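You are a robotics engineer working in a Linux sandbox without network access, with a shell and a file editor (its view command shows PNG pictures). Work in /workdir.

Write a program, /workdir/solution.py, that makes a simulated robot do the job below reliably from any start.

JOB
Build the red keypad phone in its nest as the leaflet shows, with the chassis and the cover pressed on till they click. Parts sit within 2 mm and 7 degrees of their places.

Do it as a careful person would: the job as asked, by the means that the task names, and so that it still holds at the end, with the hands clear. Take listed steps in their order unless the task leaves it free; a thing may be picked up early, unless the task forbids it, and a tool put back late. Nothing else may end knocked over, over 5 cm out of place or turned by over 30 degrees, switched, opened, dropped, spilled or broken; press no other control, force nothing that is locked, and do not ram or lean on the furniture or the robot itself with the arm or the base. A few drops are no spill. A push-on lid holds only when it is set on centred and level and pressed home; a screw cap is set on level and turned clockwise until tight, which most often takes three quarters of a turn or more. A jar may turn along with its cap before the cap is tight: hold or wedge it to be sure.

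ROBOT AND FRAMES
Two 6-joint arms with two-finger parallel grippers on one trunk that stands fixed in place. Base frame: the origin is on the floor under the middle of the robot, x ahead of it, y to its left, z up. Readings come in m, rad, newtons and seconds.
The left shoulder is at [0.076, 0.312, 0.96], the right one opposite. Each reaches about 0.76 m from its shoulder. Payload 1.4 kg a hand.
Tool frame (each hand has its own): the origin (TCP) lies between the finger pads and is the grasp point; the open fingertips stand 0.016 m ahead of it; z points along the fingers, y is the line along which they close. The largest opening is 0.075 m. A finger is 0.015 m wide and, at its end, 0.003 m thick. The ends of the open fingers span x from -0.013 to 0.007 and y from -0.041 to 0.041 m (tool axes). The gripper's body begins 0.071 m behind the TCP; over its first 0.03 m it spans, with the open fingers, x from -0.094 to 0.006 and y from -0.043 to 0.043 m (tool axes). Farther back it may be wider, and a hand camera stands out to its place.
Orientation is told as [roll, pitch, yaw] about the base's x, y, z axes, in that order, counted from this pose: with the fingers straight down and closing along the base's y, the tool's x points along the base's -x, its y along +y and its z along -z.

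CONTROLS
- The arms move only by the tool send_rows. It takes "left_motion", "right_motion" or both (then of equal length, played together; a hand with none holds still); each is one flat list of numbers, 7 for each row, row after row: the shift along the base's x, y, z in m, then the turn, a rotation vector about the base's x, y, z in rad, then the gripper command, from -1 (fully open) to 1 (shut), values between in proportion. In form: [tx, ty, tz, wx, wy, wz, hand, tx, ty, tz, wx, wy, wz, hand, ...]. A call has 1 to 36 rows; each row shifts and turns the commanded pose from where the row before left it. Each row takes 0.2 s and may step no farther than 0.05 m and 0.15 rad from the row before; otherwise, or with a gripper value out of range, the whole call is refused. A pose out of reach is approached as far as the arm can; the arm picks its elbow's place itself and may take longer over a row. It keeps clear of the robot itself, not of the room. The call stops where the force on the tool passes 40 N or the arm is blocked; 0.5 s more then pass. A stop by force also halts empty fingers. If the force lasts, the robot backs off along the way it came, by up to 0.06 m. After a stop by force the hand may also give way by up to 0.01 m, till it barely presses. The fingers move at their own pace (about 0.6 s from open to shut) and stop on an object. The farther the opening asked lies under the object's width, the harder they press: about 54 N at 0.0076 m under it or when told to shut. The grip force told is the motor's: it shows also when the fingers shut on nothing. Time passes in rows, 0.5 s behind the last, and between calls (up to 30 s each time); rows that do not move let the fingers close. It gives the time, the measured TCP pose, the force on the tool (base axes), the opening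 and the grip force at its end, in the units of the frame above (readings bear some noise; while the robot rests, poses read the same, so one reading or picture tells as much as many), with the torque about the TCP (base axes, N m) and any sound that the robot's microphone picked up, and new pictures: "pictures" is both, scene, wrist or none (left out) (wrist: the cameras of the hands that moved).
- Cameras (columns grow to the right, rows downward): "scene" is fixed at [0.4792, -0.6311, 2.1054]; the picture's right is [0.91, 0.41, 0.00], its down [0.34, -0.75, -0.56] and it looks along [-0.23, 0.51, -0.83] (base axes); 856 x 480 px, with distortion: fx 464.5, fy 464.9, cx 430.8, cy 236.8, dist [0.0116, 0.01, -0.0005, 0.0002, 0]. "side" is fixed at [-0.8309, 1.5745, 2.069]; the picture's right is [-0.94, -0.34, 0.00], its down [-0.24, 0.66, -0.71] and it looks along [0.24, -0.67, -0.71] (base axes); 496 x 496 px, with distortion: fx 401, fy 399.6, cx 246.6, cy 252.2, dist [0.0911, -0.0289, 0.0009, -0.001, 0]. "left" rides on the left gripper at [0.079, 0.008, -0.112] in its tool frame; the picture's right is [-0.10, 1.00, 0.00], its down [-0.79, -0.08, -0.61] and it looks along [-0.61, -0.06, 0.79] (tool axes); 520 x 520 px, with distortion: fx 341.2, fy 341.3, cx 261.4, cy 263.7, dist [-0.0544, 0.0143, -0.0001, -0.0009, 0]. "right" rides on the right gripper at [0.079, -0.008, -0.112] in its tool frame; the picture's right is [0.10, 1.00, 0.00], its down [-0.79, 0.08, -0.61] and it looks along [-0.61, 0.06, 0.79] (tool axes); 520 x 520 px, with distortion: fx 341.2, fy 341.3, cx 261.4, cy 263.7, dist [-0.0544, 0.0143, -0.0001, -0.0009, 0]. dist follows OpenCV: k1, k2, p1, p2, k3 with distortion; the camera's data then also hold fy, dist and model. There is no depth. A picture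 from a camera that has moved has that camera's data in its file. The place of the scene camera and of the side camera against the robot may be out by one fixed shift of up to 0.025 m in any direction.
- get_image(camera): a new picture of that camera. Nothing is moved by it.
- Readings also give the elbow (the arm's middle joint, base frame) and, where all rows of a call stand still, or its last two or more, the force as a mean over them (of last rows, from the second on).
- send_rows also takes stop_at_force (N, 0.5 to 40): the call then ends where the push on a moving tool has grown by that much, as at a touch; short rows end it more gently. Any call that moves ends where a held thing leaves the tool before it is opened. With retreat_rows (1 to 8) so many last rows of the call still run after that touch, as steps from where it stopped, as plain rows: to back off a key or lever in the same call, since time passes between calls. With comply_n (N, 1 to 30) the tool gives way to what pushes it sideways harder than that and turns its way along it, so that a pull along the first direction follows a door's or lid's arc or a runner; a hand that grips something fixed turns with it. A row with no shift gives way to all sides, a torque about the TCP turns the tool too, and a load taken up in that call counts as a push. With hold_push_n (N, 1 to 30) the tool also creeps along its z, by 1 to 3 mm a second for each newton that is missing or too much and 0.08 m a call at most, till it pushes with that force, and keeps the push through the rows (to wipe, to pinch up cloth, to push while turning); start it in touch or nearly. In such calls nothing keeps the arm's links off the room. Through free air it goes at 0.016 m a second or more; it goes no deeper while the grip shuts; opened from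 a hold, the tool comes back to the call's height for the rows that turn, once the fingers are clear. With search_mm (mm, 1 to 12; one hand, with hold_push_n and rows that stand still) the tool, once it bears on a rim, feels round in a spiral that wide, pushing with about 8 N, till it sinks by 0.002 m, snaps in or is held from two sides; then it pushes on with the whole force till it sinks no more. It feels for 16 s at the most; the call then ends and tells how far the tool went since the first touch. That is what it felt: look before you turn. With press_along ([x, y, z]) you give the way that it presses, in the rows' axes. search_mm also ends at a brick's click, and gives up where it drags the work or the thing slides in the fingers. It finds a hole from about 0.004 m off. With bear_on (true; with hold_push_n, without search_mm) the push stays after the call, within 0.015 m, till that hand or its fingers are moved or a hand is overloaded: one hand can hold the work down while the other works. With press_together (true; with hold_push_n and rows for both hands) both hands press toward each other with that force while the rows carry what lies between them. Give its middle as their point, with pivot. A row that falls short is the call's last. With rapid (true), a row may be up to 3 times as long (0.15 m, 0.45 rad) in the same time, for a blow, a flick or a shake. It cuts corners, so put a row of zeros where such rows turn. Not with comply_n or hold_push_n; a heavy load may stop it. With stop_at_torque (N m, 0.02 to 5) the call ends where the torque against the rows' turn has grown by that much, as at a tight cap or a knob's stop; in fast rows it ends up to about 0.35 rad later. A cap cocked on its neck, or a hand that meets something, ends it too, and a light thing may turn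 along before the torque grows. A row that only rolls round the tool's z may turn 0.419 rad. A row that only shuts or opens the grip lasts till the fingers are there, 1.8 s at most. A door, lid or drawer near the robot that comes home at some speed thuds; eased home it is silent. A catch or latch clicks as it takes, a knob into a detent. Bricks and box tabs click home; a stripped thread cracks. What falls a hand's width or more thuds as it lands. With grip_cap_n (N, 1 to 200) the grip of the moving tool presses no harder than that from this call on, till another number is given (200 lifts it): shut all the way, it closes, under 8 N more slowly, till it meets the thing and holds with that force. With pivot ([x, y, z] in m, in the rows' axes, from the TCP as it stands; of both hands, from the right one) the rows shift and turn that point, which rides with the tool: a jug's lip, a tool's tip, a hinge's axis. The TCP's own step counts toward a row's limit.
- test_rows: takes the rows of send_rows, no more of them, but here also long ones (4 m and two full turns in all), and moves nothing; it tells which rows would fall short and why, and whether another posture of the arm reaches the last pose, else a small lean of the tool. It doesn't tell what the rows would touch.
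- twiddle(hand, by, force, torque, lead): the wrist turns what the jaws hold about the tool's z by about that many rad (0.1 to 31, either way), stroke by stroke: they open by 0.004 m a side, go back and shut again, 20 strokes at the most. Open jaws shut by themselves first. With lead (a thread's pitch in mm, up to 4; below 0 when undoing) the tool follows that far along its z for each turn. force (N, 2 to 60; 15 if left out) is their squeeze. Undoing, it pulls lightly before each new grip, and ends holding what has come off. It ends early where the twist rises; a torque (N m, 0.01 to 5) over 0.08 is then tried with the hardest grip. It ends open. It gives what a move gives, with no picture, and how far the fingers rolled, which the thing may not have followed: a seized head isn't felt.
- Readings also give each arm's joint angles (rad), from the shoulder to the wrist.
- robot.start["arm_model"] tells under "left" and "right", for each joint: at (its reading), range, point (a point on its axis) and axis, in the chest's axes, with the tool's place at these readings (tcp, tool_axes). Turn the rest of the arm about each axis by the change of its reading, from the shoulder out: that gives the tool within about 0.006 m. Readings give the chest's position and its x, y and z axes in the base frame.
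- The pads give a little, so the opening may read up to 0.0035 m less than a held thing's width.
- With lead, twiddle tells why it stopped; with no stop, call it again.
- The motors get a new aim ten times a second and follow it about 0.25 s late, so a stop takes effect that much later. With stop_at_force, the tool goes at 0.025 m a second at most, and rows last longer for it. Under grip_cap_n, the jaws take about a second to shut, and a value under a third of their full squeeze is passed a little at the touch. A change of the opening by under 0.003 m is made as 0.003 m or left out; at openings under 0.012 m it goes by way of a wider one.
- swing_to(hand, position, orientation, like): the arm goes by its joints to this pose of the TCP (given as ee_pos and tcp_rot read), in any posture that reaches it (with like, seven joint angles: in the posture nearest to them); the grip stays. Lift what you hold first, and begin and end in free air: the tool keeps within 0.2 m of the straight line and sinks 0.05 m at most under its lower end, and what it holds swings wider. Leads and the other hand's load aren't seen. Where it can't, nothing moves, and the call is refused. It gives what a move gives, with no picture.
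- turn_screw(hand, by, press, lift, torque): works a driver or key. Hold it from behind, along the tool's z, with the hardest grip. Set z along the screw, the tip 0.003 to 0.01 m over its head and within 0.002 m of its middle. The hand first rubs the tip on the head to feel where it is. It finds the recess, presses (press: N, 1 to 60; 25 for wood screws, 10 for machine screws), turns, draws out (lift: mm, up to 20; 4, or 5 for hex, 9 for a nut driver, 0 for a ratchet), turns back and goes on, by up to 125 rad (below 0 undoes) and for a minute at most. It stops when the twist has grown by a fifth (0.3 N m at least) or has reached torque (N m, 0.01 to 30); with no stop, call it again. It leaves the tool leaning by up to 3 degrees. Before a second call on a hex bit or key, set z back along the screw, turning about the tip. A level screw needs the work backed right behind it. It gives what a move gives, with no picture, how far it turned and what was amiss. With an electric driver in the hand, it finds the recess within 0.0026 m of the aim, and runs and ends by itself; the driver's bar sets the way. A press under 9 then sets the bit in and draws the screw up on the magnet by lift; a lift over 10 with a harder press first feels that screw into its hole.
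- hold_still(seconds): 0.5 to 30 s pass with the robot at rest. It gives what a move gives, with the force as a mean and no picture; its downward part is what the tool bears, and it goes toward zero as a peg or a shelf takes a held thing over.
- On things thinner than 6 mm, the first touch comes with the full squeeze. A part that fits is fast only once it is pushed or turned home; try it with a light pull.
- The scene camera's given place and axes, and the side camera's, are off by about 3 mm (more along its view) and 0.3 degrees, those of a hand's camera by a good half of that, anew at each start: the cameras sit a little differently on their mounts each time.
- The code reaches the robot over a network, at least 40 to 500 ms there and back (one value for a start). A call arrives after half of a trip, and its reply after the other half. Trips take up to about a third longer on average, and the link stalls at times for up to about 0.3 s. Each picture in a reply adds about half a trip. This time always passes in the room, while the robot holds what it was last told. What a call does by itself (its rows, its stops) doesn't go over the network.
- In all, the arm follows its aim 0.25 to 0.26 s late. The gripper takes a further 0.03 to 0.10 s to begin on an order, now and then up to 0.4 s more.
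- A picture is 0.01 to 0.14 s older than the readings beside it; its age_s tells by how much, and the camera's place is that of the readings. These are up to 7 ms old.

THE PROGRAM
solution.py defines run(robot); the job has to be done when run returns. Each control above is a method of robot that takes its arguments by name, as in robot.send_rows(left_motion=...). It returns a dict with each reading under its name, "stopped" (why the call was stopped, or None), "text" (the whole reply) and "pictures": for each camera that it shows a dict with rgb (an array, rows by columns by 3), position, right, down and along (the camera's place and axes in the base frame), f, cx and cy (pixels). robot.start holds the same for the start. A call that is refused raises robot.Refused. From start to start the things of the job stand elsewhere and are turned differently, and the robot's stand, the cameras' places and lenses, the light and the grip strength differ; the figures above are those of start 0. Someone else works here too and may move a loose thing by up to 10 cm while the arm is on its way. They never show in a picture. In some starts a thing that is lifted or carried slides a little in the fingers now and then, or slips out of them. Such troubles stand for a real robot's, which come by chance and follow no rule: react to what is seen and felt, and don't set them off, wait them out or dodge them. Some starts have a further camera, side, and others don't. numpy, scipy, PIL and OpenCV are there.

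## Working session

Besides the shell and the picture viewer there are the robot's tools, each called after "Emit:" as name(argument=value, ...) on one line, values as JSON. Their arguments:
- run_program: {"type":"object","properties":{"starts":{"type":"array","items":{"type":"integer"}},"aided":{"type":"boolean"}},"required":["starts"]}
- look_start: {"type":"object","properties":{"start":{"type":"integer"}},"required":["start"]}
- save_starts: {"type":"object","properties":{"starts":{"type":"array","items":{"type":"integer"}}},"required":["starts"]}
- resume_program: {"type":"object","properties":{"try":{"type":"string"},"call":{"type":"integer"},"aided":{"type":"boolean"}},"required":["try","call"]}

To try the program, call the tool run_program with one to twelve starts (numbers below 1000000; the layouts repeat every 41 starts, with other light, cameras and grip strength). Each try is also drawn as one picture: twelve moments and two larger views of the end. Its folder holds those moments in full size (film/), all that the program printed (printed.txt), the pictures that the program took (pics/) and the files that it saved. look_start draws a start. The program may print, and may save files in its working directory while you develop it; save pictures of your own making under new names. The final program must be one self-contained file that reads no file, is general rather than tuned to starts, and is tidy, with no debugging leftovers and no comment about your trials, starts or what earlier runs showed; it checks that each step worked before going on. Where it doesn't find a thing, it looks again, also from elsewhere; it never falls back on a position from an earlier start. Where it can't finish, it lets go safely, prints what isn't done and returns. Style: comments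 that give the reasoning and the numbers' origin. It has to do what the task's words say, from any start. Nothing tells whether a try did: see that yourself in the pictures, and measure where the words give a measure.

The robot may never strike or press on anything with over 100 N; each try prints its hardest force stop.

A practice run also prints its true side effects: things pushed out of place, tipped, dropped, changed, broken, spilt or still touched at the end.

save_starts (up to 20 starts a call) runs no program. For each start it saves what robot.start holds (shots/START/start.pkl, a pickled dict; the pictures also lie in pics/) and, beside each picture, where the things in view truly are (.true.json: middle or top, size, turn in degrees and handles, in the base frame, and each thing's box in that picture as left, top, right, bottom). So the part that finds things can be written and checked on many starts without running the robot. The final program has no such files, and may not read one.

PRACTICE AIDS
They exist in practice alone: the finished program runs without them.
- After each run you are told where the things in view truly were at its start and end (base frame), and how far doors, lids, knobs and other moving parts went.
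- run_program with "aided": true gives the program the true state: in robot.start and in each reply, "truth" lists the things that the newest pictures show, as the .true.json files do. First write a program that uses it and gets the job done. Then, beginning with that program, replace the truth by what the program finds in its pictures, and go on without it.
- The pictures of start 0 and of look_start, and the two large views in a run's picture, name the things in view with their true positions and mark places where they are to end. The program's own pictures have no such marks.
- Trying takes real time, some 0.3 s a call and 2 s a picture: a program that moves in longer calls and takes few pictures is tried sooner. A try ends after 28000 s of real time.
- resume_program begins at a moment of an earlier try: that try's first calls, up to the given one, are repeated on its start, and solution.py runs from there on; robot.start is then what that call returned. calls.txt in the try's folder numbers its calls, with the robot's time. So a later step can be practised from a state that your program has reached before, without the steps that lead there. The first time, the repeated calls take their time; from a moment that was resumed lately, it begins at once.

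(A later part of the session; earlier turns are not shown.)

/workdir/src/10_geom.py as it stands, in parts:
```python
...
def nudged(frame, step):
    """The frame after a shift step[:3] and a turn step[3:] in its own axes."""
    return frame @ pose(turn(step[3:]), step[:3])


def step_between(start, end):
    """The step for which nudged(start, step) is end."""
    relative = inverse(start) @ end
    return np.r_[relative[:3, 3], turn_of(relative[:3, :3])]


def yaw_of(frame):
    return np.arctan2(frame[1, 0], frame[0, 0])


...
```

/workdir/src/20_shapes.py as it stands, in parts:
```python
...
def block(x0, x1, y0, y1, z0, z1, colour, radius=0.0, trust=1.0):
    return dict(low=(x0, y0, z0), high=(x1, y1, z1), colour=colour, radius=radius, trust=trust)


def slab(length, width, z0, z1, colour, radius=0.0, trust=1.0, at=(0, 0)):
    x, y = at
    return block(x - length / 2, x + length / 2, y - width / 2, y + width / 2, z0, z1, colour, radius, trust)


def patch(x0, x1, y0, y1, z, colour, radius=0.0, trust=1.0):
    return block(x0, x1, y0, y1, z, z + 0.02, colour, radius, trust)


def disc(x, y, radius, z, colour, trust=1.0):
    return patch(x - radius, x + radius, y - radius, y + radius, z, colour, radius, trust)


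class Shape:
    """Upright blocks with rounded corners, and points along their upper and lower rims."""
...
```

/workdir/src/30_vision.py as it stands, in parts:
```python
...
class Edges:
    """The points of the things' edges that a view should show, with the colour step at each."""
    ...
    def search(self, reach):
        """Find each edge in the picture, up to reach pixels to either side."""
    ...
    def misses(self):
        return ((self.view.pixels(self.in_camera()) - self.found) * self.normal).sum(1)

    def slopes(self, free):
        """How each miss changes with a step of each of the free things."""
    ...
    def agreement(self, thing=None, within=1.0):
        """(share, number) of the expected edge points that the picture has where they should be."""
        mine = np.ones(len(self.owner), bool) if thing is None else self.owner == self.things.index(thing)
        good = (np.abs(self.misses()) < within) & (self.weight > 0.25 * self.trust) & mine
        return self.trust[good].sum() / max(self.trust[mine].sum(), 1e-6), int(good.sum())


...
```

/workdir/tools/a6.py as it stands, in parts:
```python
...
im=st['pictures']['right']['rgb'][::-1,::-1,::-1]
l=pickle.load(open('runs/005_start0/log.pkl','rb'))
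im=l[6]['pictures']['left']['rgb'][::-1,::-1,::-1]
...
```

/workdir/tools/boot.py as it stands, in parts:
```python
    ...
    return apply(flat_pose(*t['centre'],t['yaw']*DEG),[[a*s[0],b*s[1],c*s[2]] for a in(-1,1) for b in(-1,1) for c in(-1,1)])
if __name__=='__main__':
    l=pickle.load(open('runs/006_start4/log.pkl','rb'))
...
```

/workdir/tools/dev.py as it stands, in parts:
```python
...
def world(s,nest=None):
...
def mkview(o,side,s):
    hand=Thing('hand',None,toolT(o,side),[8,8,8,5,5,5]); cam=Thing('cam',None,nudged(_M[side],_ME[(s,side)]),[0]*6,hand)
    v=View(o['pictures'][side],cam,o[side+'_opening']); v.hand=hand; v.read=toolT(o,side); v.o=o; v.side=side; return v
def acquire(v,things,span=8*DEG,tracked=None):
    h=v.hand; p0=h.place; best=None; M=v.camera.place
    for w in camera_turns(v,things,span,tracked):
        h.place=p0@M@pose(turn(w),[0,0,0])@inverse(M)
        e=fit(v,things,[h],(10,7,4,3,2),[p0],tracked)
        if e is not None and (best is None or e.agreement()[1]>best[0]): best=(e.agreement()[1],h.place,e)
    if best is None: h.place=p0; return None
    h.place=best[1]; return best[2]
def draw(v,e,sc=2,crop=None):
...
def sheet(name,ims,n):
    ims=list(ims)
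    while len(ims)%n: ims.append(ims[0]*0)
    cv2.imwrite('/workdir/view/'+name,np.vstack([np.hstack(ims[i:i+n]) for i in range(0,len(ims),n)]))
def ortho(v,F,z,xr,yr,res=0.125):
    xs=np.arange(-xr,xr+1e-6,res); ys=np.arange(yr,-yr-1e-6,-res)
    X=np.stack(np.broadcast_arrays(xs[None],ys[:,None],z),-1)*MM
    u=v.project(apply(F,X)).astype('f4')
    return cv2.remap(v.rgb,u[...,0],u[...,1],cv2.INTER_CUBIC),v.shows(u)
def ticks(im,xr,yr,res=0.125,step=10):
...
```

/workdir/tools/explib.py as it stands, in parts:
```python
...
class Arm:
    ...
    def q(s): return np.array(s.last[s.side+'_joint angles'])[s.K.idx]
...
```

View /workdir/view/p.png

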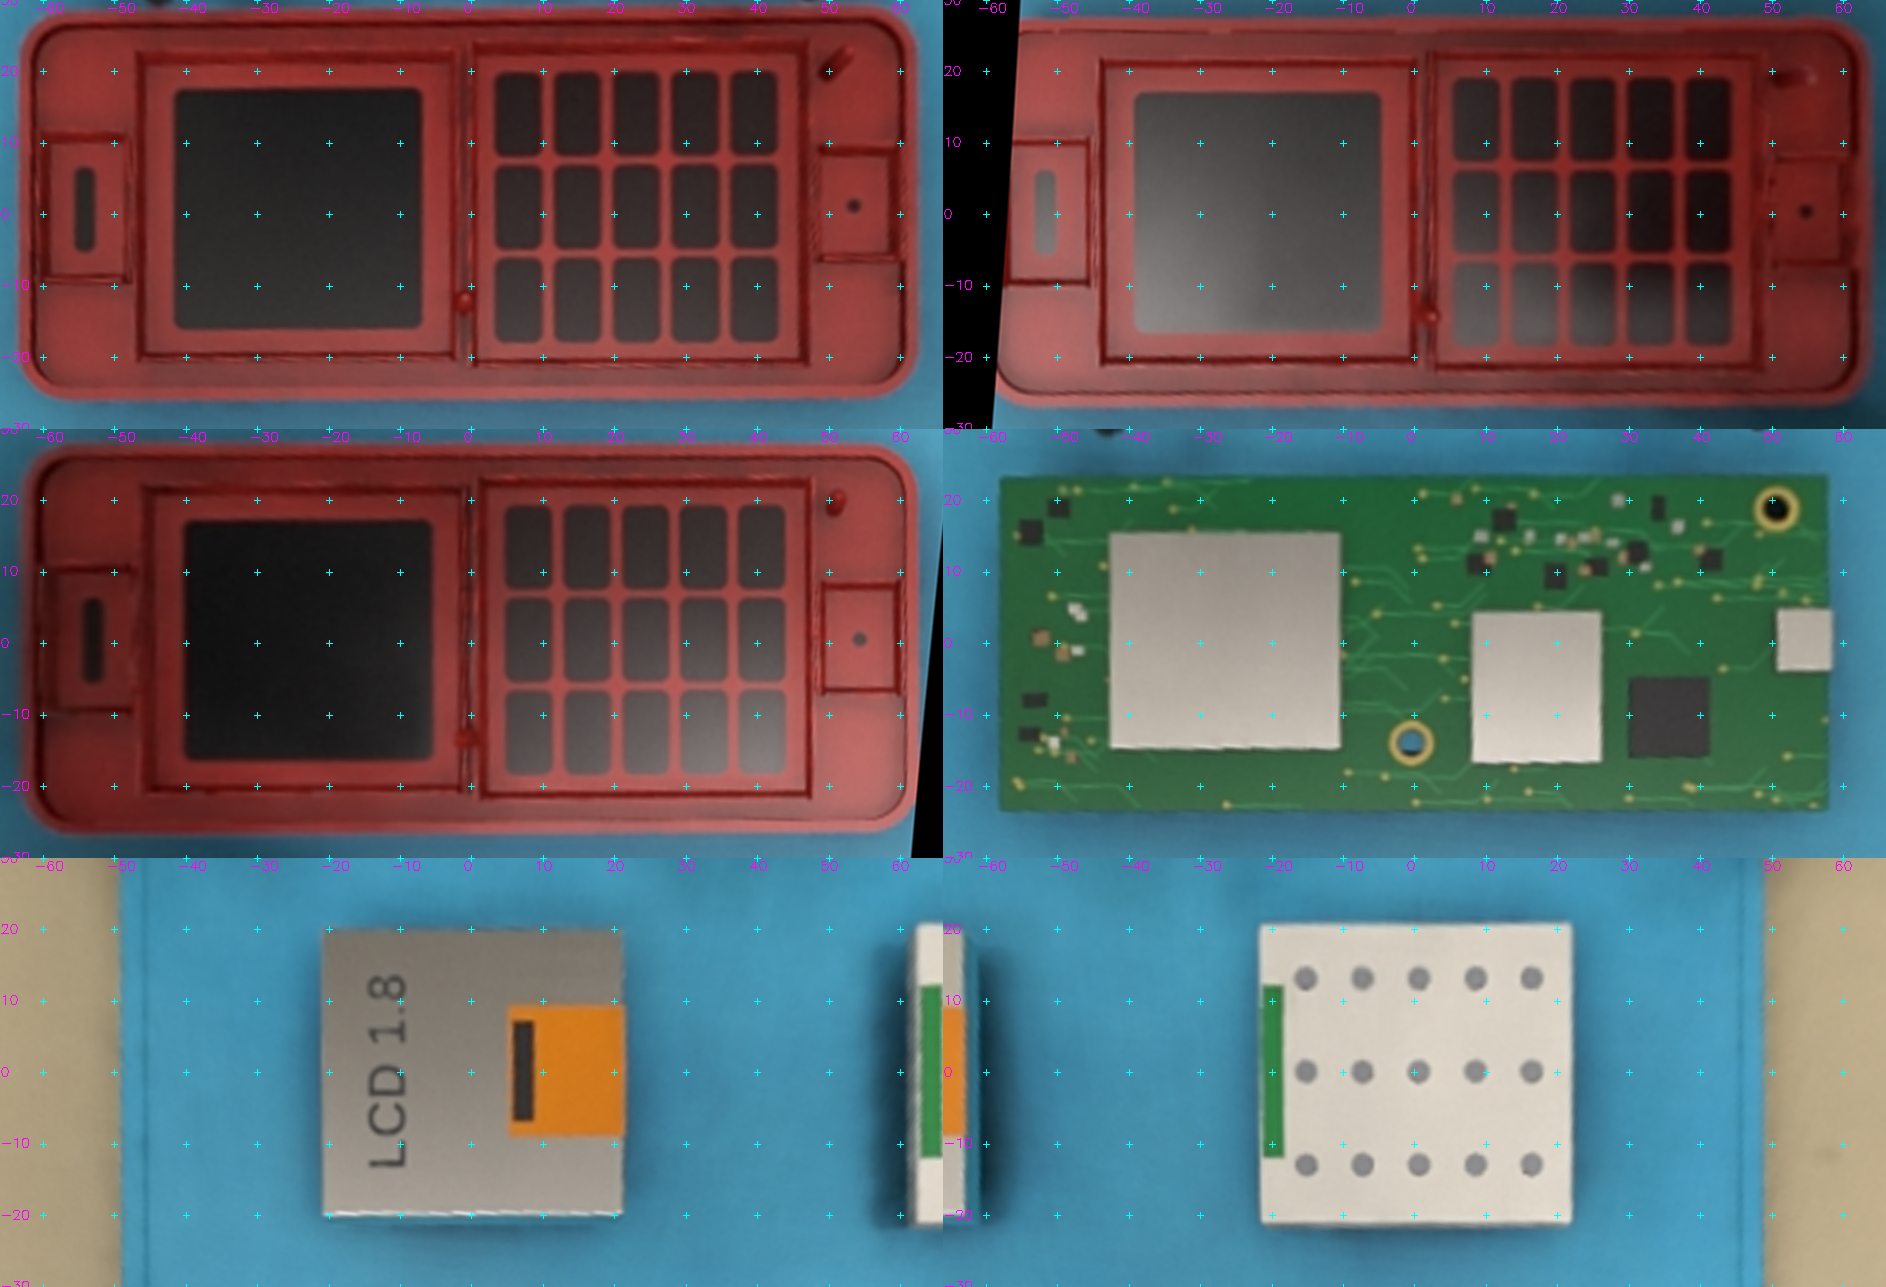

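View /workdir/view/q.png

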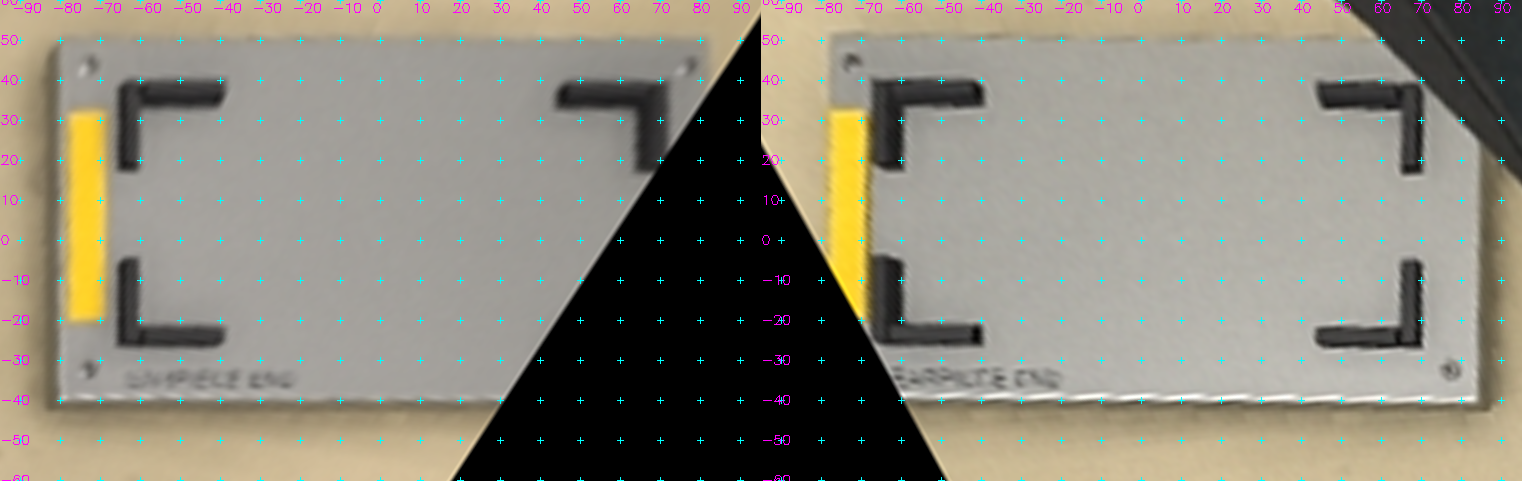

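```bash
cd /workdir; cat > src/25_models.py <<'E'

def brackets():
    for x in (-1, 1):
        for y in (-1, 1):
            yield slab(24.5, 4, 9, 14, BLACK, at=(x * 54.4, y * 29.6))
            yield slab(4, 17, 9, 14, BLACK, at=(x * 64.6, y * 19.5))

SHAPES = {
    'left mat': Shape(slab(190, 300, 0, 3, BLUE, 8)), 'right mat': Shape(slab(190, 300, 0, 3, BLUE, 8)),
    'nest': Shape(slab(164, 92, 0, 9, (150, 150, 150)), patch(-80, -71.5, -26.5, 26.5, 9, YELLOW), *brackets()),
    'face shell': Shape(slab(124, 54, 0, 3, RED, 8), patch(-40.5, -5.5, -16.7, 16.7, 3, BLACK, 1),
        *[patch(4.8+8.2*i, 11.3+8.2*i, y-5.8, y+5.8, 3, BLACK, 1.2) for i in range(5) for y in (-13,0,13)]),
    'main board': Shape(slab(116, 47, 0, 1.2, GREEN), block(-42.5,-10.5,-15,15,1.2,3,STEEL), block(8,26,-17,4,1.2,3,STEEL), block(50,58,-4.2,4.2,1.2,3,STEEL)),
    'display': Shape(slab(42, 40, 0, 5, STEEL), patch(5.3,21,-9,9,5,ORANGE), patch(5.7,8.7,-7,7,5.05,BLACK)),
    'keypad': Shape(slab(44, 42, 0, 5, WHITE), patch(-21.5,-18.5,-12,12,5,GREEN)),
    'earpiece': Shape(slab(10, 18, 0, 5, BLACK)),
    'microphone': Shape(slab(9, 13, 0, 5, ORANGE)),
    'chassis': Shape(slab(124, 54, 0, 9, GREY, 8)),
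    'battery cover': Shape(slab(124, 54, 0, 9, RED, 8)),
    'small battery': Shape(slab(38, 44, 0, 6, BLACK)),
    'aerial': Shape(slab(7, 30, 0, 6, ORANGE)),
    'loudspeaker': Shape(slab(15, 24, 0, 6, (40, 70, 150))),
    'camera': Shape(slab(13, 13, 0, 6, BLACK)),
    'torch lamp': Shape(slab(11, 9, 0, 6, WHITE)),
    'vibration motor': Shape(slab(9, 16, 0, 6, (180, 140, 50))),
    'test card': Shape(slab(15, 25, 0, 1, YELLOW)),
}
KITS = {'left mat': {'face shell': (0, -109), 'main board': (0, -23), 'display': (-42, 55), 'keypad': (42, 55),
                     'earpiece': (-42, 121), 'microphone': (42, 121)},
        'right mat': {'small battery': (-56, 52), 'aerial': (6, 52), 'loudspeaker': (58, 52), 'camera': (-66, 120),
                      'torch lamp': (-22, 120), 'vibration motor': (22, 120), 'test card': (66, 120)}}
E
cat > tools/b3.py <<'E'
from dev import *
l=pickle.load(open('runs/006_start4/log.pkl','rb')); P=[o for o in l if o['pictures']]
W=world(4,(0.384,0.0095,-90)); th=list(W.values()); V={}
for i in [10,13,55,56,58,61,64,66,68,70,72,47]:
    o=P[i]; v=mkview(o,o['side'],4); e=acquire(v,th,5*DEG); d=step_between(v.read,v.hand.place); V[i]=v
    print(i,o['tag'],round(e.agreement()[0],2),d[:3]*1000,d[3:]/DEG)
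def O(i,n,z,xr,yr,res=.14): return ticks(ortho(V[i],W[n].frame,z,xr,yr,res)[0],xr,yr,res,5 if xr<30 else 10)
a=np.hstack([O(i,n,z,13,17,.1) for i,n,z in[(10,'earpiece',5),(13,'microphone',5),(61,'aerial',6),(64,'loudspeaker',6),(66,'camera',6),(68,'torch lamp',6),(70,'vibration motor',6),(72,'test card',1)]])
b=O(58,'small battery',6,25,25,.11)
l=pickle.load(open('runs/007_start11/log.pkl','rb')); P=[o for o in l if o['pictures']]
W=world(11); th=list(W.values()); V={}
for i in range(3,12):
    o=P[i]; v=mkview(o,o['side'],11); e=acquire(v,th); d=step_between(v.read,v.hand.place); V[i]=v
    print(i,o['tag'],round(e.agreement()[0],2),d[:3]*1000,d[3:]/DEG)
sheet('p.png',[O(i,'chassis',9,66,30) for i in (7,8,9,11)]+[O(i,'battery cover',9,66,30) for i in(4,6)],2)
b=np.pad(b,((0,0),(0,a.shape[1]-b.shape[1]),(0,0)))
cv2.imwrite('view/q.png',np.vstack([a,b]))
E
python3 tools/b3.py
```

```text
10 display 0 0 0.84 [ 0.47 -2.07 -0.61] [-0.72 -3.12  1.21]
13 keypad 0 0 0.87 [ 0.45 -3.57 -0.3 ] [-0.14 -3.19  1.19]
55 chassis 45 -10 0.53 [  4.83 -11.62  -3.07] [-1.3   0.85  1.58]
56 chassis 90 -10 0.56 [ 9.16 -0.6   4.29] [0.87 6.01 4.11]
58 battery 0 0 0.85 [-0.41 -6.87 -0.42] [-1.05  2.45  1.1 ]
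61 aerial 0 0 0.87 [ 0.89 -4.7  -1.04] [-1.52  2.5   1.15]
64 speaker 0 0 0.9 [ 0.6 -3.1 -1.3] [-1.88  1.96  1.11]
66 camera 0 10 0.83 [ 0.86 -8.47  0.62] [-0.83  2.87  0.83]
68 torch lamp 0 10 0.82 [ 1.84 -5.13  0.2 ] [-1.22  2.46  0.49]
70 vibration motor 0 10 0.83 [ 1.98 -3.54 -0.11] [-1.58  2.63  0.56]
72 test card 0 10 0.86 [ 2.04 -1.86 -0.29] [-1.91  2.25  0.66]
47 grip -0.5 0.87 [ 3.84 -5.5  -4.52] [ 0.46 -4.11  1.21]
3 cover -45 -10 0.96 [-15.68  -3.54   3.57] [ 2.24 -2.41 -0.7 ]
4 cover 0 -10 0.72 [-6.98 -9.41 -0.81] [ 5.87 -2.7   0.83]
5 cover 45 -10 0.97 [  0.03 -16.76   1.55] [ 3.65  1.96 -0.39]
6 cover 90 -10 0.96 [ 10.82 -14.73   4.47] [ 0.55  4.08 -1.  ]
7 chassis -90 -10 0.77 [9.75 1.54 0.74] [ 3.93  1.59 -0.64]
8 chassis -45 -10 0.84 [ 1.84  4.94 -2.18] [ 2.83  4.22 -0.73]
9 chassis 0 -10 0.82 [-2.1   3.12 -4.84] [ 3.08  4.41 -0.37]
10 chassis 45 -10 0.8 [-0.84 -4.31 -4.7 ] [-0.96  3.23 -1.09]
11 chassis 90 -10 0.76 [ 3.57 -5.18 -1.6 ] [-2.22  2.77 -1.43]
```

View /workdir/view/p.png

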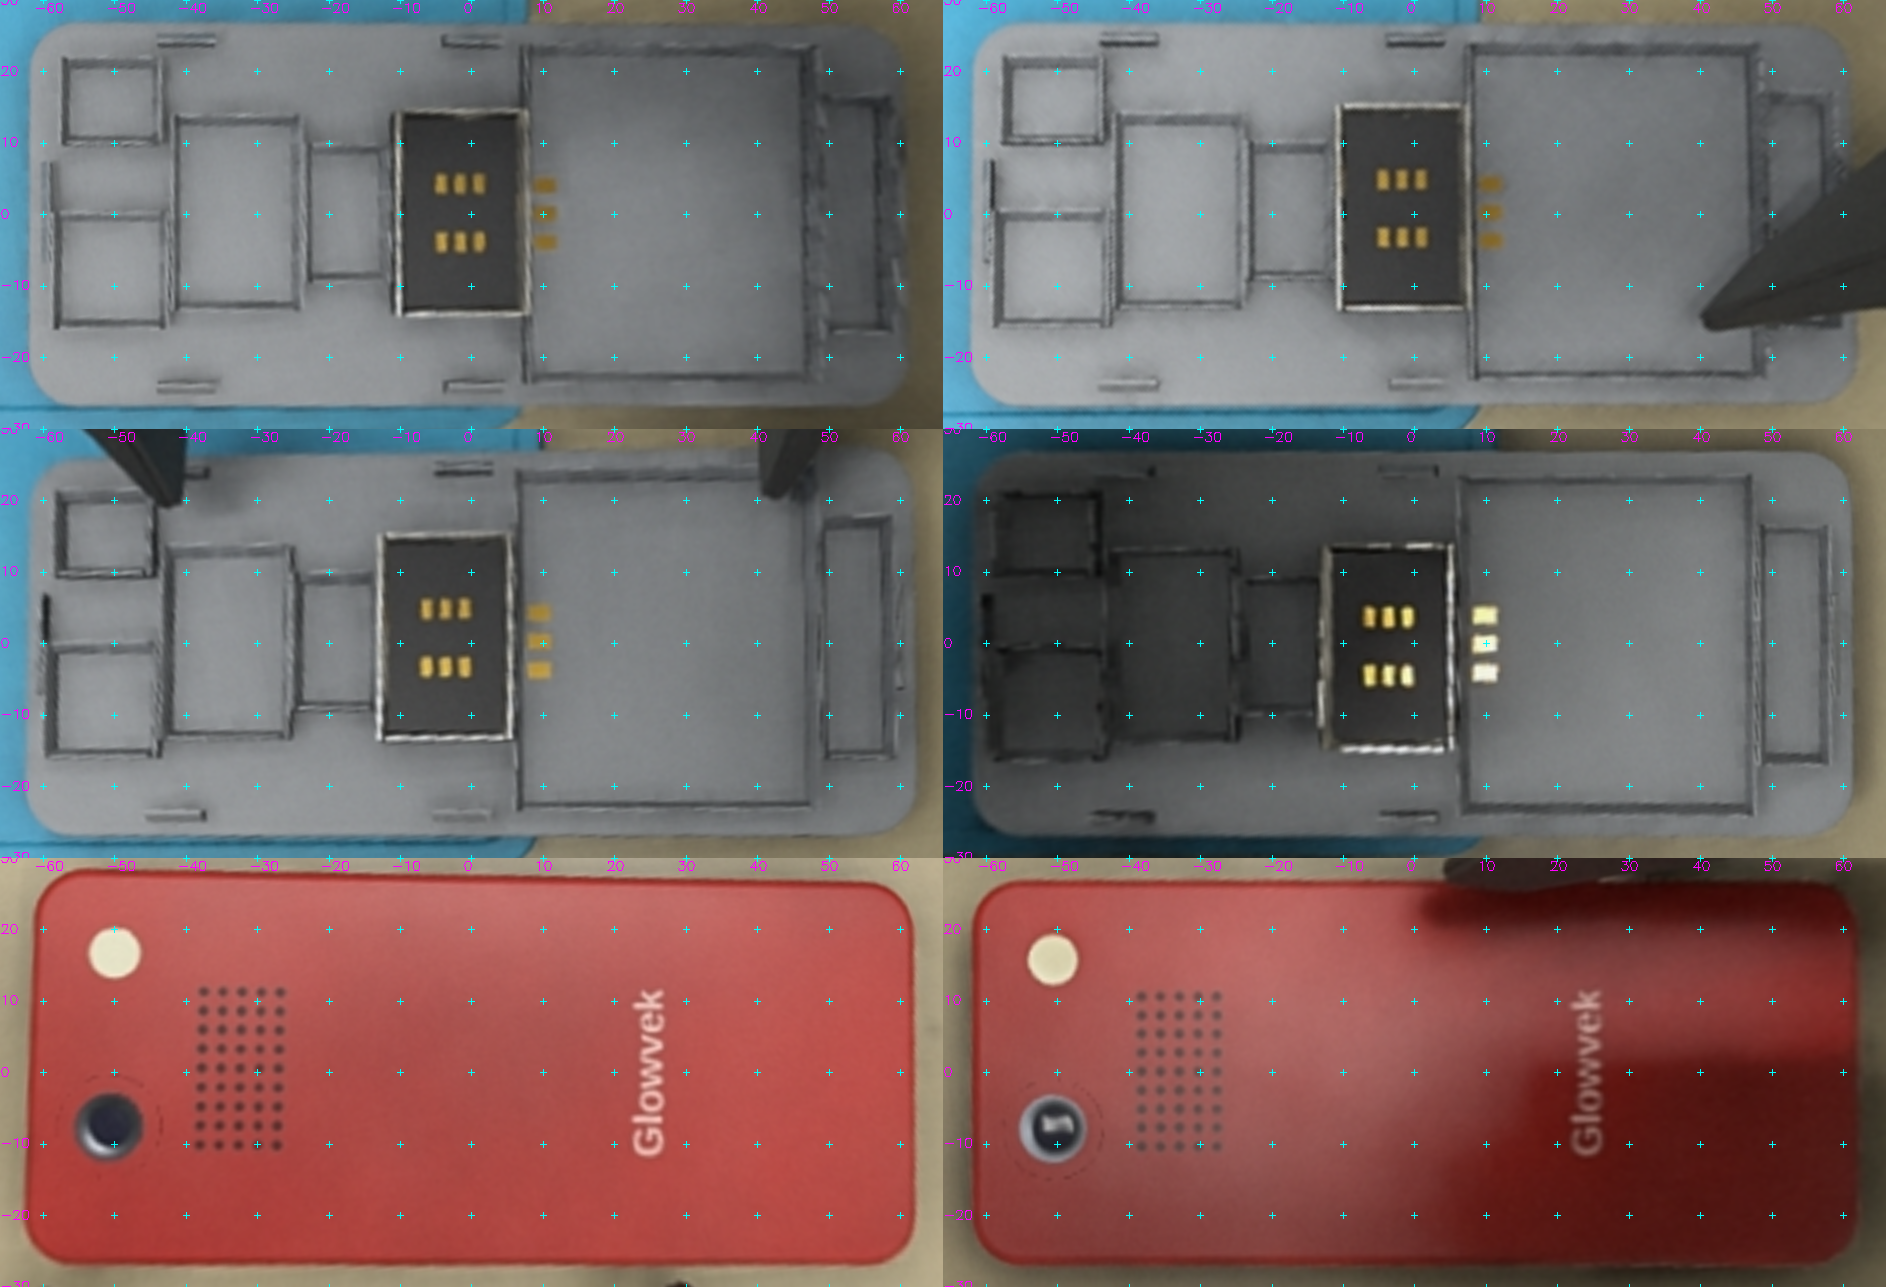

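View /workdir/view/q.png

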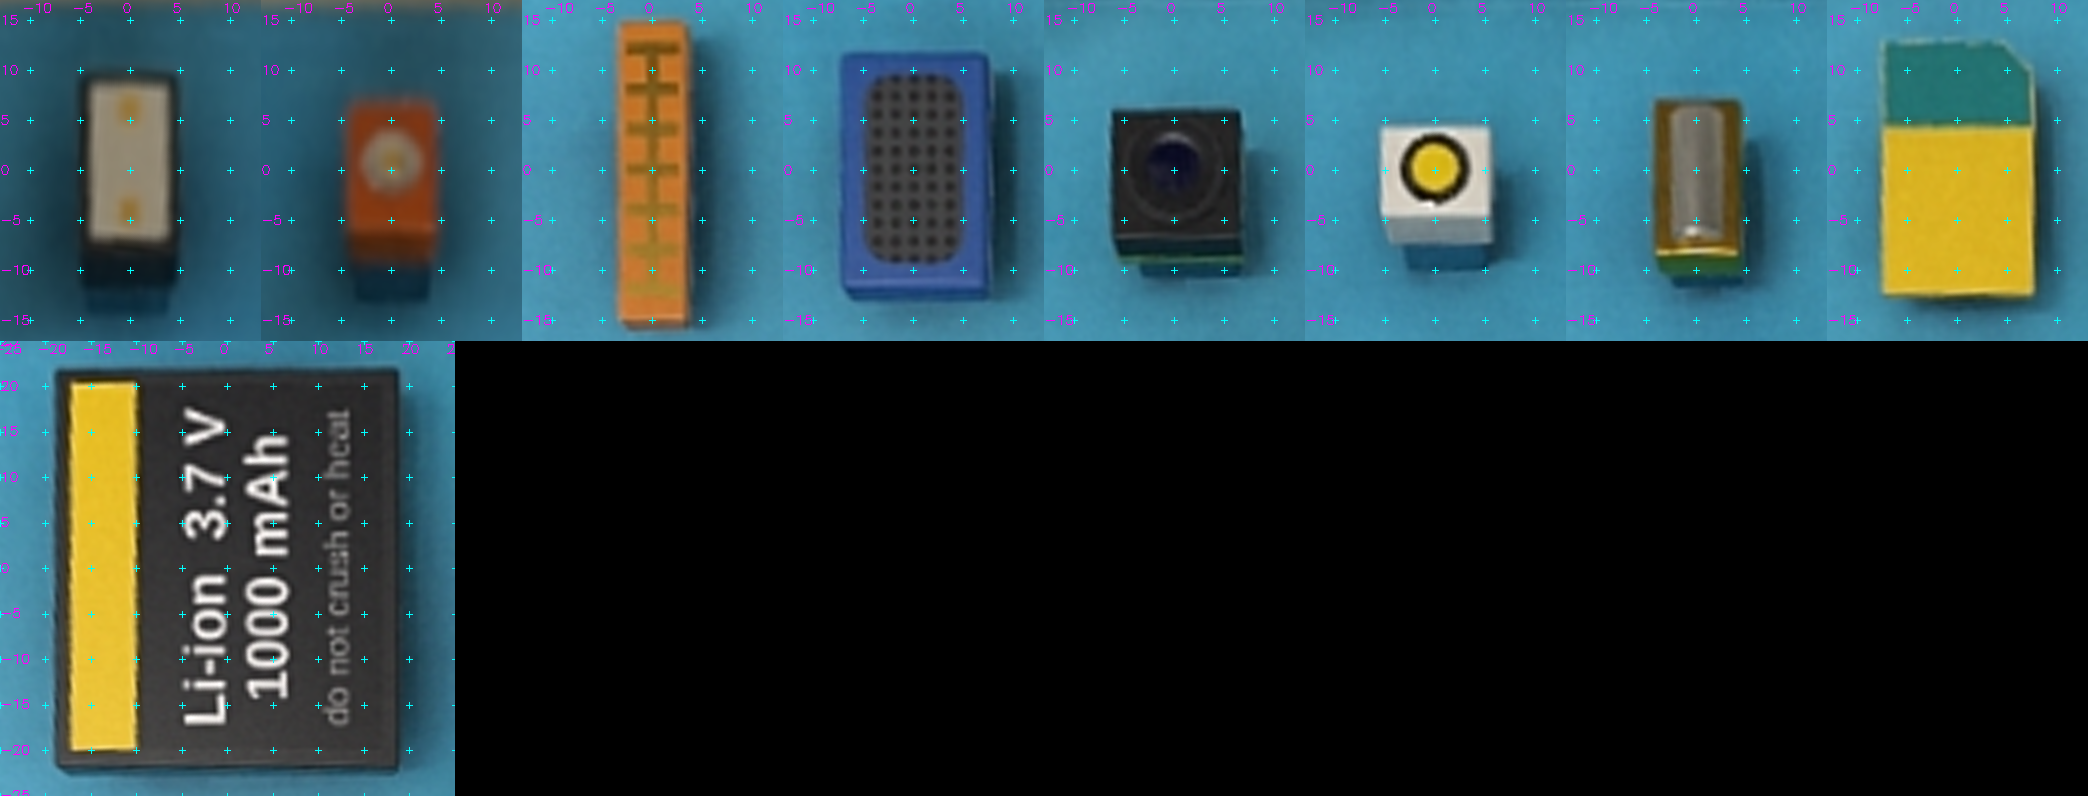

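```bash
cd /workdir; cat > src/25_models.py <<'E'

def brackets():
    for x in (-1, 1):
        for y in (-1, 1):
            yield slab(24.5, 4, 9, 14, BLACK, at=(x * 54.4, y * 29.6))
            yield slab(4, 17, 9, 14, BLACK, at=(x * 64.6, y * 19.5))

GOLD, SLATE = (215, 170, 70), (60, 60, 60)
SHAPES = {
    'left mat': Shape(slab(190, 300, 0, 3, BLUE, 8)), 'right mat': Shape(slab(190, 300, 0, 3, BLUE, 8)),
    'nest': Shape(slab(164, 92, 0, 9, (150, 150, 150)), patch(-80, -71.5, -26.5, 26.5, 9, YELLOW), *brackets()),
    'face shell': Shape(slab(124, 54, 0, 3, RED, 8), patch(-40.5, -5.5, -16.7, 16.7, 3, BLACK, 1), patch(-54.5,-51.5,-6,6,3,BLACK,1.4),
        *[patch(4.8+8.2*i, 11.3+8.2*i, y-5.8, y+5.8, 3, BLACK, 1.2) for i in range(5) for y in (-13,0,13)]),
    'main board': Shape(slab(116, 47, 0, 1.2, GREEN), block(-42.5,-10.5,-15,15,1.2,3,STEEL), block(8,26,-17,4,1.2,3,STEEL), block(50,58,-4.2,4.2,1.2,3,STEEL)),
    'display': Shape(slab(42, 40, 0, 5, STEEL), patch(5.3,21,-9,9,5,ORANGE), patch(5.7,8.7,-7,7,5.05,BLACK)),
    'keypad': Shape(slab(44, 42, 0, 5, WHITE), patch(-21.5,-18.5,-12,12,5,GREEN)),
    'earpiece': Shape(slab(10, 18, 0, 5, BLACK), patch(-4,4,-8,8,5,STEEL)),
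    'microphone': Shape(slab(9, 13, 0, 5, ORANGE), disc(0,0,3,5,STEEL)),
    'chassis': Shape(slab(124, 54, 0, 7, GREY, 8), block(-12,6,-14,14,7,11,GREY,trust=0), patch(-11,5,-13,13,11,SLATE),
        *[patch(x-.8,x+.8,y-1.3,y+1.3,11.05,GOLD) for x in(-5.6,-3,-.4) for y in(-4,4)], *[patch(8.5,11.5,y-1,y+1,7,GOLD) for y in(-4,0,4)]),
    'battery cover': Shape(slab(124, 54, 0, 9, RED, 8), disc(-50.7,15.7,3.5,9,WHITE), disc(-50.7,-8,4.7,9,(80,80,90))),
    'small battery': Shape(slab(38, 44, 0, 6, BLACK), patch(-17.2,-10,-20.2,20.2,6,YELLOW)),
    'aerial': Shape(slab(7, 30, 0, 6, ORANGE)),
    'loudspeaker': Shape(slab(15, 24, 0, 6, (55, 85, 165)), patch(-5,5,-9.4,9.4,6,SLATE,3.5)),
    'camera': Shape(slab(13, 13, 0, 6, BLACK)),
    'torch lamp': Shape(slab(11, 9, 0, 6, WHITE), disc(0,0,2.4,6,YELLOW)),
    'vibration motor': Shape(slab(9, 16, 0, 5, (140, 105, 35)), patch(-2.6,2.6,-7,7,5.5,(160,160,155),1)),
    'test card': Shape(slab(15, 25, 0, 1, (45,120,115)), patch(-7.5,7.5,-12.5,4.3,1,YELLOW)),
}
KITS = {'left mat': {'face shell': (0, -109), 'main board': (0, -23), 'display': (-42, 55), 'keypad': (42, 55),
                     'earpiece': (-42, 121), 'microphone': (42, 121)},
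        'right mat': {'small battery': (-56, 52), 'aerial': (6, 52), 'loudspeaker': (58, 52), 'camera': (-66, 120),
                      'torch lamp': (-22, 120), 'vibration motor': (22, 120), 'test card': (66, 120)}}
E
cat > tools/ba.py <<'E'
from dev import *
import scipy.sparse as sp, scipy.sparse.linalg as sl
def rebuild(shape):
    # move the rim points with the block bounds
    b=shape.block; lo0,hi0=shape.low0[b],shape.high0[b]; a=shape.frac
    shape.points=shape.low[b]*(1-a)+shape.high[b]*a
    shape.middle=(shape.low+shape.high)[:,:2]/2; shape.straight=(shape.high-shape.low)[:,:2]/2-shape.radius[:,None]
def ba(items,iters=5,sig=1.0,fixed=()):
    # items: (view, things); all things with doubt and all block bounds are free
    things=[]; 
    for v,th in items:
        for t in th+[v.hand]:
            if t not in things: things.append(t)
    shapes=[s for s in SHAPES.values()]
    for s in shapes:
        if not hasattr(s,'low0'):
            s.low0=s.low.copy(); s.high0=s.high.copy(); s.frac=(s.points-s.low[s.block])/(s.high-s.low)[s.block]
    pri={t:getattr(t,'prior',t.place) for t in things}; off={}; n=6*len(things)
    for s in shapes: off[id(s)]=n; n+=6*len(s.low)
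    for it in range(iters):
        H=np.zeros((n,n)); B=np.zeros(n); R=[]
        for v,th in items:
            e=Edges(v,th)
            if len(e.owner)<8: continue
            reach=4 if it<2 else 2.5
            e.search(reach); r=e.misses(); w=e.weight/(1+(r/(reach/3))**2)**2; v.e=e; R.append(r[e.weight>.2])
            free=th+[v.hand]; J=e.slopes(free); cols=np.concatenate([6*things.index(t)+np.arange(6) for t in free])
            for k,t in enumerate(th):
                m=np.nonzero(e.owner==k)[0]
                if not len(m): continue
                s=t.shape; g=e.slopes([t])[m,:3]; Js=np.zeros((len(r),6*len(s.low))); b=s.block[e.index[m]]; a=s.frac[e.index[m]]
                thin=(s.high0-s.low0)[b,2]<1e-4; a=a.copy(); a[thin,2]=1
                for c in range(3): Js[m,6*b+c]=g[:,c]*(1-a[:,c]); Js[m,6*b+3+c]=g[:,c]*a[:,c]
                J=np.hstack([J,Js]); cols=np.r_[cols,off[id(s)]+np.arange(Js.shape[1])]
            np.add.at(H,(cols[:,None],cols[None]),J.T@(J*w[:,None])); np.add.at(B,cols,-J.T@(w*r))
        for i,t in enumerate(things):
            j=6*i+np.arange(6); f=1/np.maximum(t.doubt,1e-7)**2; H[j,j]+=f; B[j]-=f*step_between(pri[t],t.place)
        for name,s in SHAPES.items():
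            d=np.c_[s.low-s.low0,s.high-s.high0]; f=np.full(d.shape,1/(sig*MM)**2); f[0,2]=1e12
            if name!='nest': f[0,[0,1,3,4]]=1/(0.03*MM)**2
            if 'mat' in name: f[0,5]=1e10
            j=off[id(s)]+np.arange(d.size); H[j,j]+=f.ravel(); B[j]-=(f*d).ravel()
        x=np.linalg.solve(H,B)
        for i,t in enumerate(things): t.place=nudged(t.place,x[6*i:6*i+6])
        for s in shapes:
            d=x[off[id(s)]:][:6*len(s.low)].reshape(-1,6); thin=(s.high0-s.low0)[:,2]<1e-4
            d[thin,2]=d[thin,5]; s.low+=d[:,:3]; s.high+=d[:,3:]; rebuild(s)
        print(it,np.median(np.abs(np.concatenate(R))))
    sd=np.sqrt(np.diag(np.linalg.inv(H)))
    for name,s in SHAPES.items():
        if 'mat' in name: continue
        print(name)
        for b in range(len(s.low)):
            if name=='face shell' and b>5 and b<15: continue
            print('   ',np.c_[s.low[b],s.high[b]].ravel()*1000,' sd z',sd[off[id(s)]+6*b+5].round(5)*1000)
def load_items():
    items=[]
    for run,s,nest in(('005_start0',0,(0.4715,0.0595,-90)),('006_start4',4,(0.384,0.0095,-90)),('007_start11',11,None)):
        l=pickle.load(open(f'runs/{run}/log.pkl','rb')); P=[o for o in l if o['pictures']]
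        W=world(s,nest); th=list(W.values()); last={}
        if s==0: W['chassis'].doubt=np.array([.001,.001,.002,.04,.04,.02])
        for i,o in enumerate(P):
            side=list(o['pictures'])[0]; tag=o.get('tag','')
            if tag.startswith(('step','grip','leaf','finger')) or (s==0 and i in(0,1,2,3,4,5,11,12,13)): continue
            v=mkview(o,side,s); v.hand.prior=v.read; e=acquire(v,th)
            if e is None: continue
            d=step_between(v.read,v.hand.place); print(s,i,tag,round(e.agreement()[0],2),d[:3]*1000,d[3:]/DEG) if e.agreement()[0]<0.7 else 0
            v.tag=f'{s} {i} {tag}'; v.W=W
            if e.agreement()[0]>0.4: items.append((v,th))
    return items
if __name__=='__main__':
    items=load_items(); ba(items,6)
    seen=[]
    for v,th in items:
        if v.W not in seen:
            seen.append(v.W)
            for n,t in v.W.items():
                if t.host is None: print(n,t.place[:3,3]*1000,yaw_of(t.place)/DEG)
    for n in seen[1]:
        if seen[1][n].host: print(n,seen[0][n].place[:3,3]*1000,seen[1][n].place[:3,3]*1000)
    pickle.dump([(v.tag,v.hand.place,{n:t.place for n,t in v.W.items()}) for v,th in items],open('tools/ba.pkl','wb'))
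    sheet('p.png',[draw(v,v.e,2,(0,0,520,330)) for v,th in items if v.tag in('0 6 ','4 21 nest -90 20','0 14 ','4 3 shell 0 -10')],2)
E
time python3 tools/ba.py
```

```text
0 6  0.47 [10.22  4.11 -1.99] [-0.76  1.77  1.43]
0 14  0.52 [-2.87  5.9  -3.06] [-1.37 -2.21  1.73]
4 15 nest -110 0 0.6 [-7.32  0.55  0.97] [-2.94 -0.24  0.82]
4 16 nest -90 0 0.52 [-8.42 -1.78  0.42] [-2.04 -0.77  1.45]
4 17 nest -45 0 0.65 [-3.92 -6.17  1.76] [-1.38 -2.36  1.19]
4 20 nest 0 20 0.63 [-0.04 -5.34 -3.35] [ 0.77 -2.32  0.49]
4 21 nest -90 20 0.57 [-5.31 -0.83  0.86] [-2.34 -0.52  1.64]
4 53 chassis -45 -10 0.65 [-9.97 -5.56  0.46] [1.75 0.47 1.33]
4 55 chassis 45 -10 0.52 [  5.51 -12.33   2.2 ] [-0.07 -0.82  2.58]
0 0.3071545223692208
1 0.1725336923847608
2 0.14461114776150047
3 0.14272003521231766
4 0.14040423966981797
5 0.13525520369745925
nest
    [-82.01  81.71 -45.31  46.01  -0.     8.1 ]  sd z 0.09000000000000001
    [-80.01 -71.14 -25.9   26.     9.33   9.35]  sd z 0.1
    [-67.7  -42.33 -32.54 -27.81   8.85  10.65]  sd z 0.22
    [-67.47 -62.76 -27.95 -11.37   8.3   11.76]  sd z 0.24000000000000002
    [-67.46 -42.57  27.53  32.45   8.53  11.89]  sd z 0.19
    [-67.48 -62.8   11.52  28.07   8.39  11.81]  sd z 0.27
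    [ 42.55  67.26 -32.33 -28.33   8.59  12.03]  sd z 0.39
    [ 62.72  67.45 -28.   -11.41   8.23  11.89]  sd z 0.25999999999999995
    [42.52 67.52 27.42 32.51  8.7  11.87]  sd z 0.2
    [62.62 67.86 11.53 28.04  8.59 11.34]  sd z 0.17
face shell
    [-62.    62.   -27.01  27.01   0.     4.33]  sd z 0.11
    [-40.5   -5.5  -16.7   16.7    3.     3.02]  sd z 1.0
    [-54.5  -51.5   -6.     6.     3.     3.02]  sd z 1.0
    [  4.8   11.3  -18.8   -7.2    3.     3.02]  sd z 1.0
    [ 4.8  11.3  -5.8   5.8   3.    3.02]  sd z 1.0
    [ 4.8  11.3   7.2  18.8   3.    3.02]  sd z 1.0
    [ 37.6   44.1  -18.8   -7.2    3.     3.02]  sd z 1.0
    [37.6  44.1  -5.8   5.8   3.    3.02]  sd z 1.0
    [37.6  44.1   7.2  18.8   3.    3.02]  sd z 1.0
main board
    [-57.99  57.99 -23.52  23.52   0.     1.61]  sd z 0.08
    [-41.89 -10.05 -14.94  14.94   3.5    3.51]  sd z 0.09000000000000001
    [  8.07  25.93 -16.9    3.98   3.43   3.45]  sd z 0.1
    [50.22 57.71 -4.19  4.33  3.17  3.24]  sd z 0.12000000000000001
display
    [-20.99  20.99 -19.98  19.99  -0.     5.33]  sd z 0.1
    [ 5.41 21.15 -9.    9.03  5.67  5.69]  sd z 0.12000000000000001
    [ 5.45  8.47 -6.96  7.03  5.71  5.73]  sd z 0.13999999999999999
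keypad
    [-21.98  21.98 -20.97  20.99   0.     4.71]  sd z 0.08
    [-21.43 -18.5  -12.07  12.04   5.37   5.39]  sd z 0.13999999999999999
earpiece
    [-5.    5.   -9.    9.01  0.    5.83]  sd z 0.18000000000000002
    [-4.    4.   -8.    8.    5.    5.02]  sd z 1.0
microphone
    [-4.49  4.5  -6.49  6.5   0.    5.24]  sd z 0.16
    [-2.77  2.78 -2.74  3.38  5.38  5.4 ]  sd z 0.29
chassis
    [-62.    62.   -27.    27.     0.     7.16]  sd z 0.13999999999999999
    [-12.   6. -14.  14.   7.  11.]  sd z 1.0
    [-10.83   6.04 -13.45  13.45  11.64  11.66]  sd z 0.25
    [-6.4  -4.8  -5.3  -2.7  11.05 11.07]  sd z 1.0
    [-6.4  -4.8   2.7   5.3  11.05 11.07]  sd z 1.0
    [-3.8  -2.2  -5.3  -2.7  11.05 11.07]  sd z 1.0
    [-3.8  -2.2   2.7   5.3  11.05 11.07]  sd z 1.0
    [-1.2   0.4  -5.3  -2.7  11.05 11.07]  sd z 1.0
    [-1.2   0.4   2.7   5.3  11.05 11.07]  sd z 1.0
    [ 8.67 11.99 -5.06 -2.94  7.35  7.37]  sd z 0.3
    [ 8.5  11.5  -1.    1.    7.    7.02]  sd z 1.0
    [ 8.5  11.5   3.    5.    7.    7.02]  sd z 1.0
battery cover
    [-61.99  61.99 -26.99  26.99   0.     8.16]  sd z 0.08
    [-53.99 -47.17  12.13  18.94   8.99   9.01]  sd z 0.2
    [-55.22 -46.12 -12.56  -3.71   9.02   9.04]  sd z 0.18000000000000002
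small battery
    [-18.99  18.99 -22.01  22.01   0.     6.01]  sd z 0.09000000000000001
    [-17.11  -9.91 -20.13  20.13   6.45   6.47]  sd z 0.09000000000000001
aerial
    [ -3.45   3.45 -15.    15.     0.     5.65]  sd z 0.08
loudspeaker
    [ -7.47   7.48 -11.98  11.98   0.     5.4 ]  sd z 0.1
    [-5.01  4.97 -9.51  9.62  5.92  5.94]  sd z 0.1
camera
    [-6.5   6.5  -6.5   6.5   0.    5.08]  sd z 0.12999999999999998
torch lamp
    [-5.49  5.49 -4.5   4.5   0.    5.48]  sd z 0.1
    [-2.04  2.21 -2.14  2.24  5.91  5.93]  sd z 0.19
vibration motor
    [-4.48  4.48 -7.99  7.99  0.    4.12]  sd z 0.1
    [-2.58  2.6  -6.27  6.7   4.46  4.48]  sd z 0.12000000000000001
test card
    [ -7.46   7.47 -12.51  12.51  -0.     0.61]  sd z 0.12999999999999998
    [ -7.08   6.99 -13.45   4.29   0.68   0.7 ]  sd z 0.32
left mat [468.04 317.74 740.  ] -106.21330774413434
right mat [ 479.17 -187.19  740.  ] -83.96393718225386
chassis [ 338.21 -116.74  739.63] -85.89578074391136
battery cover [ 462.02 -247.49  743.  ] 77.27269219215452
nest [474.69  59.42 740.  ] -90.16720690619887
left mat [371.32 243.19 740.  ] -91.9580667088587
right mat [ 323.22 -219.43  740.  ] -87.84122723146803
chassis [238.59  16.83 740.  ] 28.134838905974238
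battery cover [516.99  47.6  740.  ] -91.50152534282334
nest [383.91  10.47 740.  ] -90.14394993394164
left mat [353.51 277.   740.  ] -98.06506837719539
right mat [ 358.84 -221.14  740.  ] -88.75558954582407
chassis [ 242.63 -307.96  743.  ] -88.85476072859133
battery cover [230.93  53.52 740.  ] 92.08764841172315
face shell [   0.07 -109.64   10.  ] [   0.   -108.14   10.  ]
main board [  0.08 -22.69  10.  ] [  0.07 -22.37  10.  ]
display [-41.95  55.32  10.  ] [-41.94  55.73  10.  ]
keypad [41.99 55.4  10.  ] [42.06 55.75 10.  ]
earpiece [-41.88 121.16  10.  ] [-41.98 121.47  10.  ]
microphone [ 42.03 121.39  10.  ] [ 42.08 121.64  10.  ]
small battery [-56.23  51.85  10.  ] [-56.2   51.94  10.  ]
aerial [ 5.95 52.1  10.  ] [ 5.93 52.01 10.  ]
loudspeaker [58.27 52.14 10.  ] [58.25 52.03 10.  ]
camera [-66.09 120.    10.  ] [-66.14 120.02  10.  ]
torch lamp [-22.12 120.18  10.  ] [-22.19 120.19  10.  ]
vibration motor [ 22.1  120.24  10.  ] [ 22.   120.29  10.  ]
test card [ 66.02 120.16  10.  ] [ 66.32 120.11  10.  ]
real	1m10.609s
user	1m25.844s
sys	0m3.202s
```

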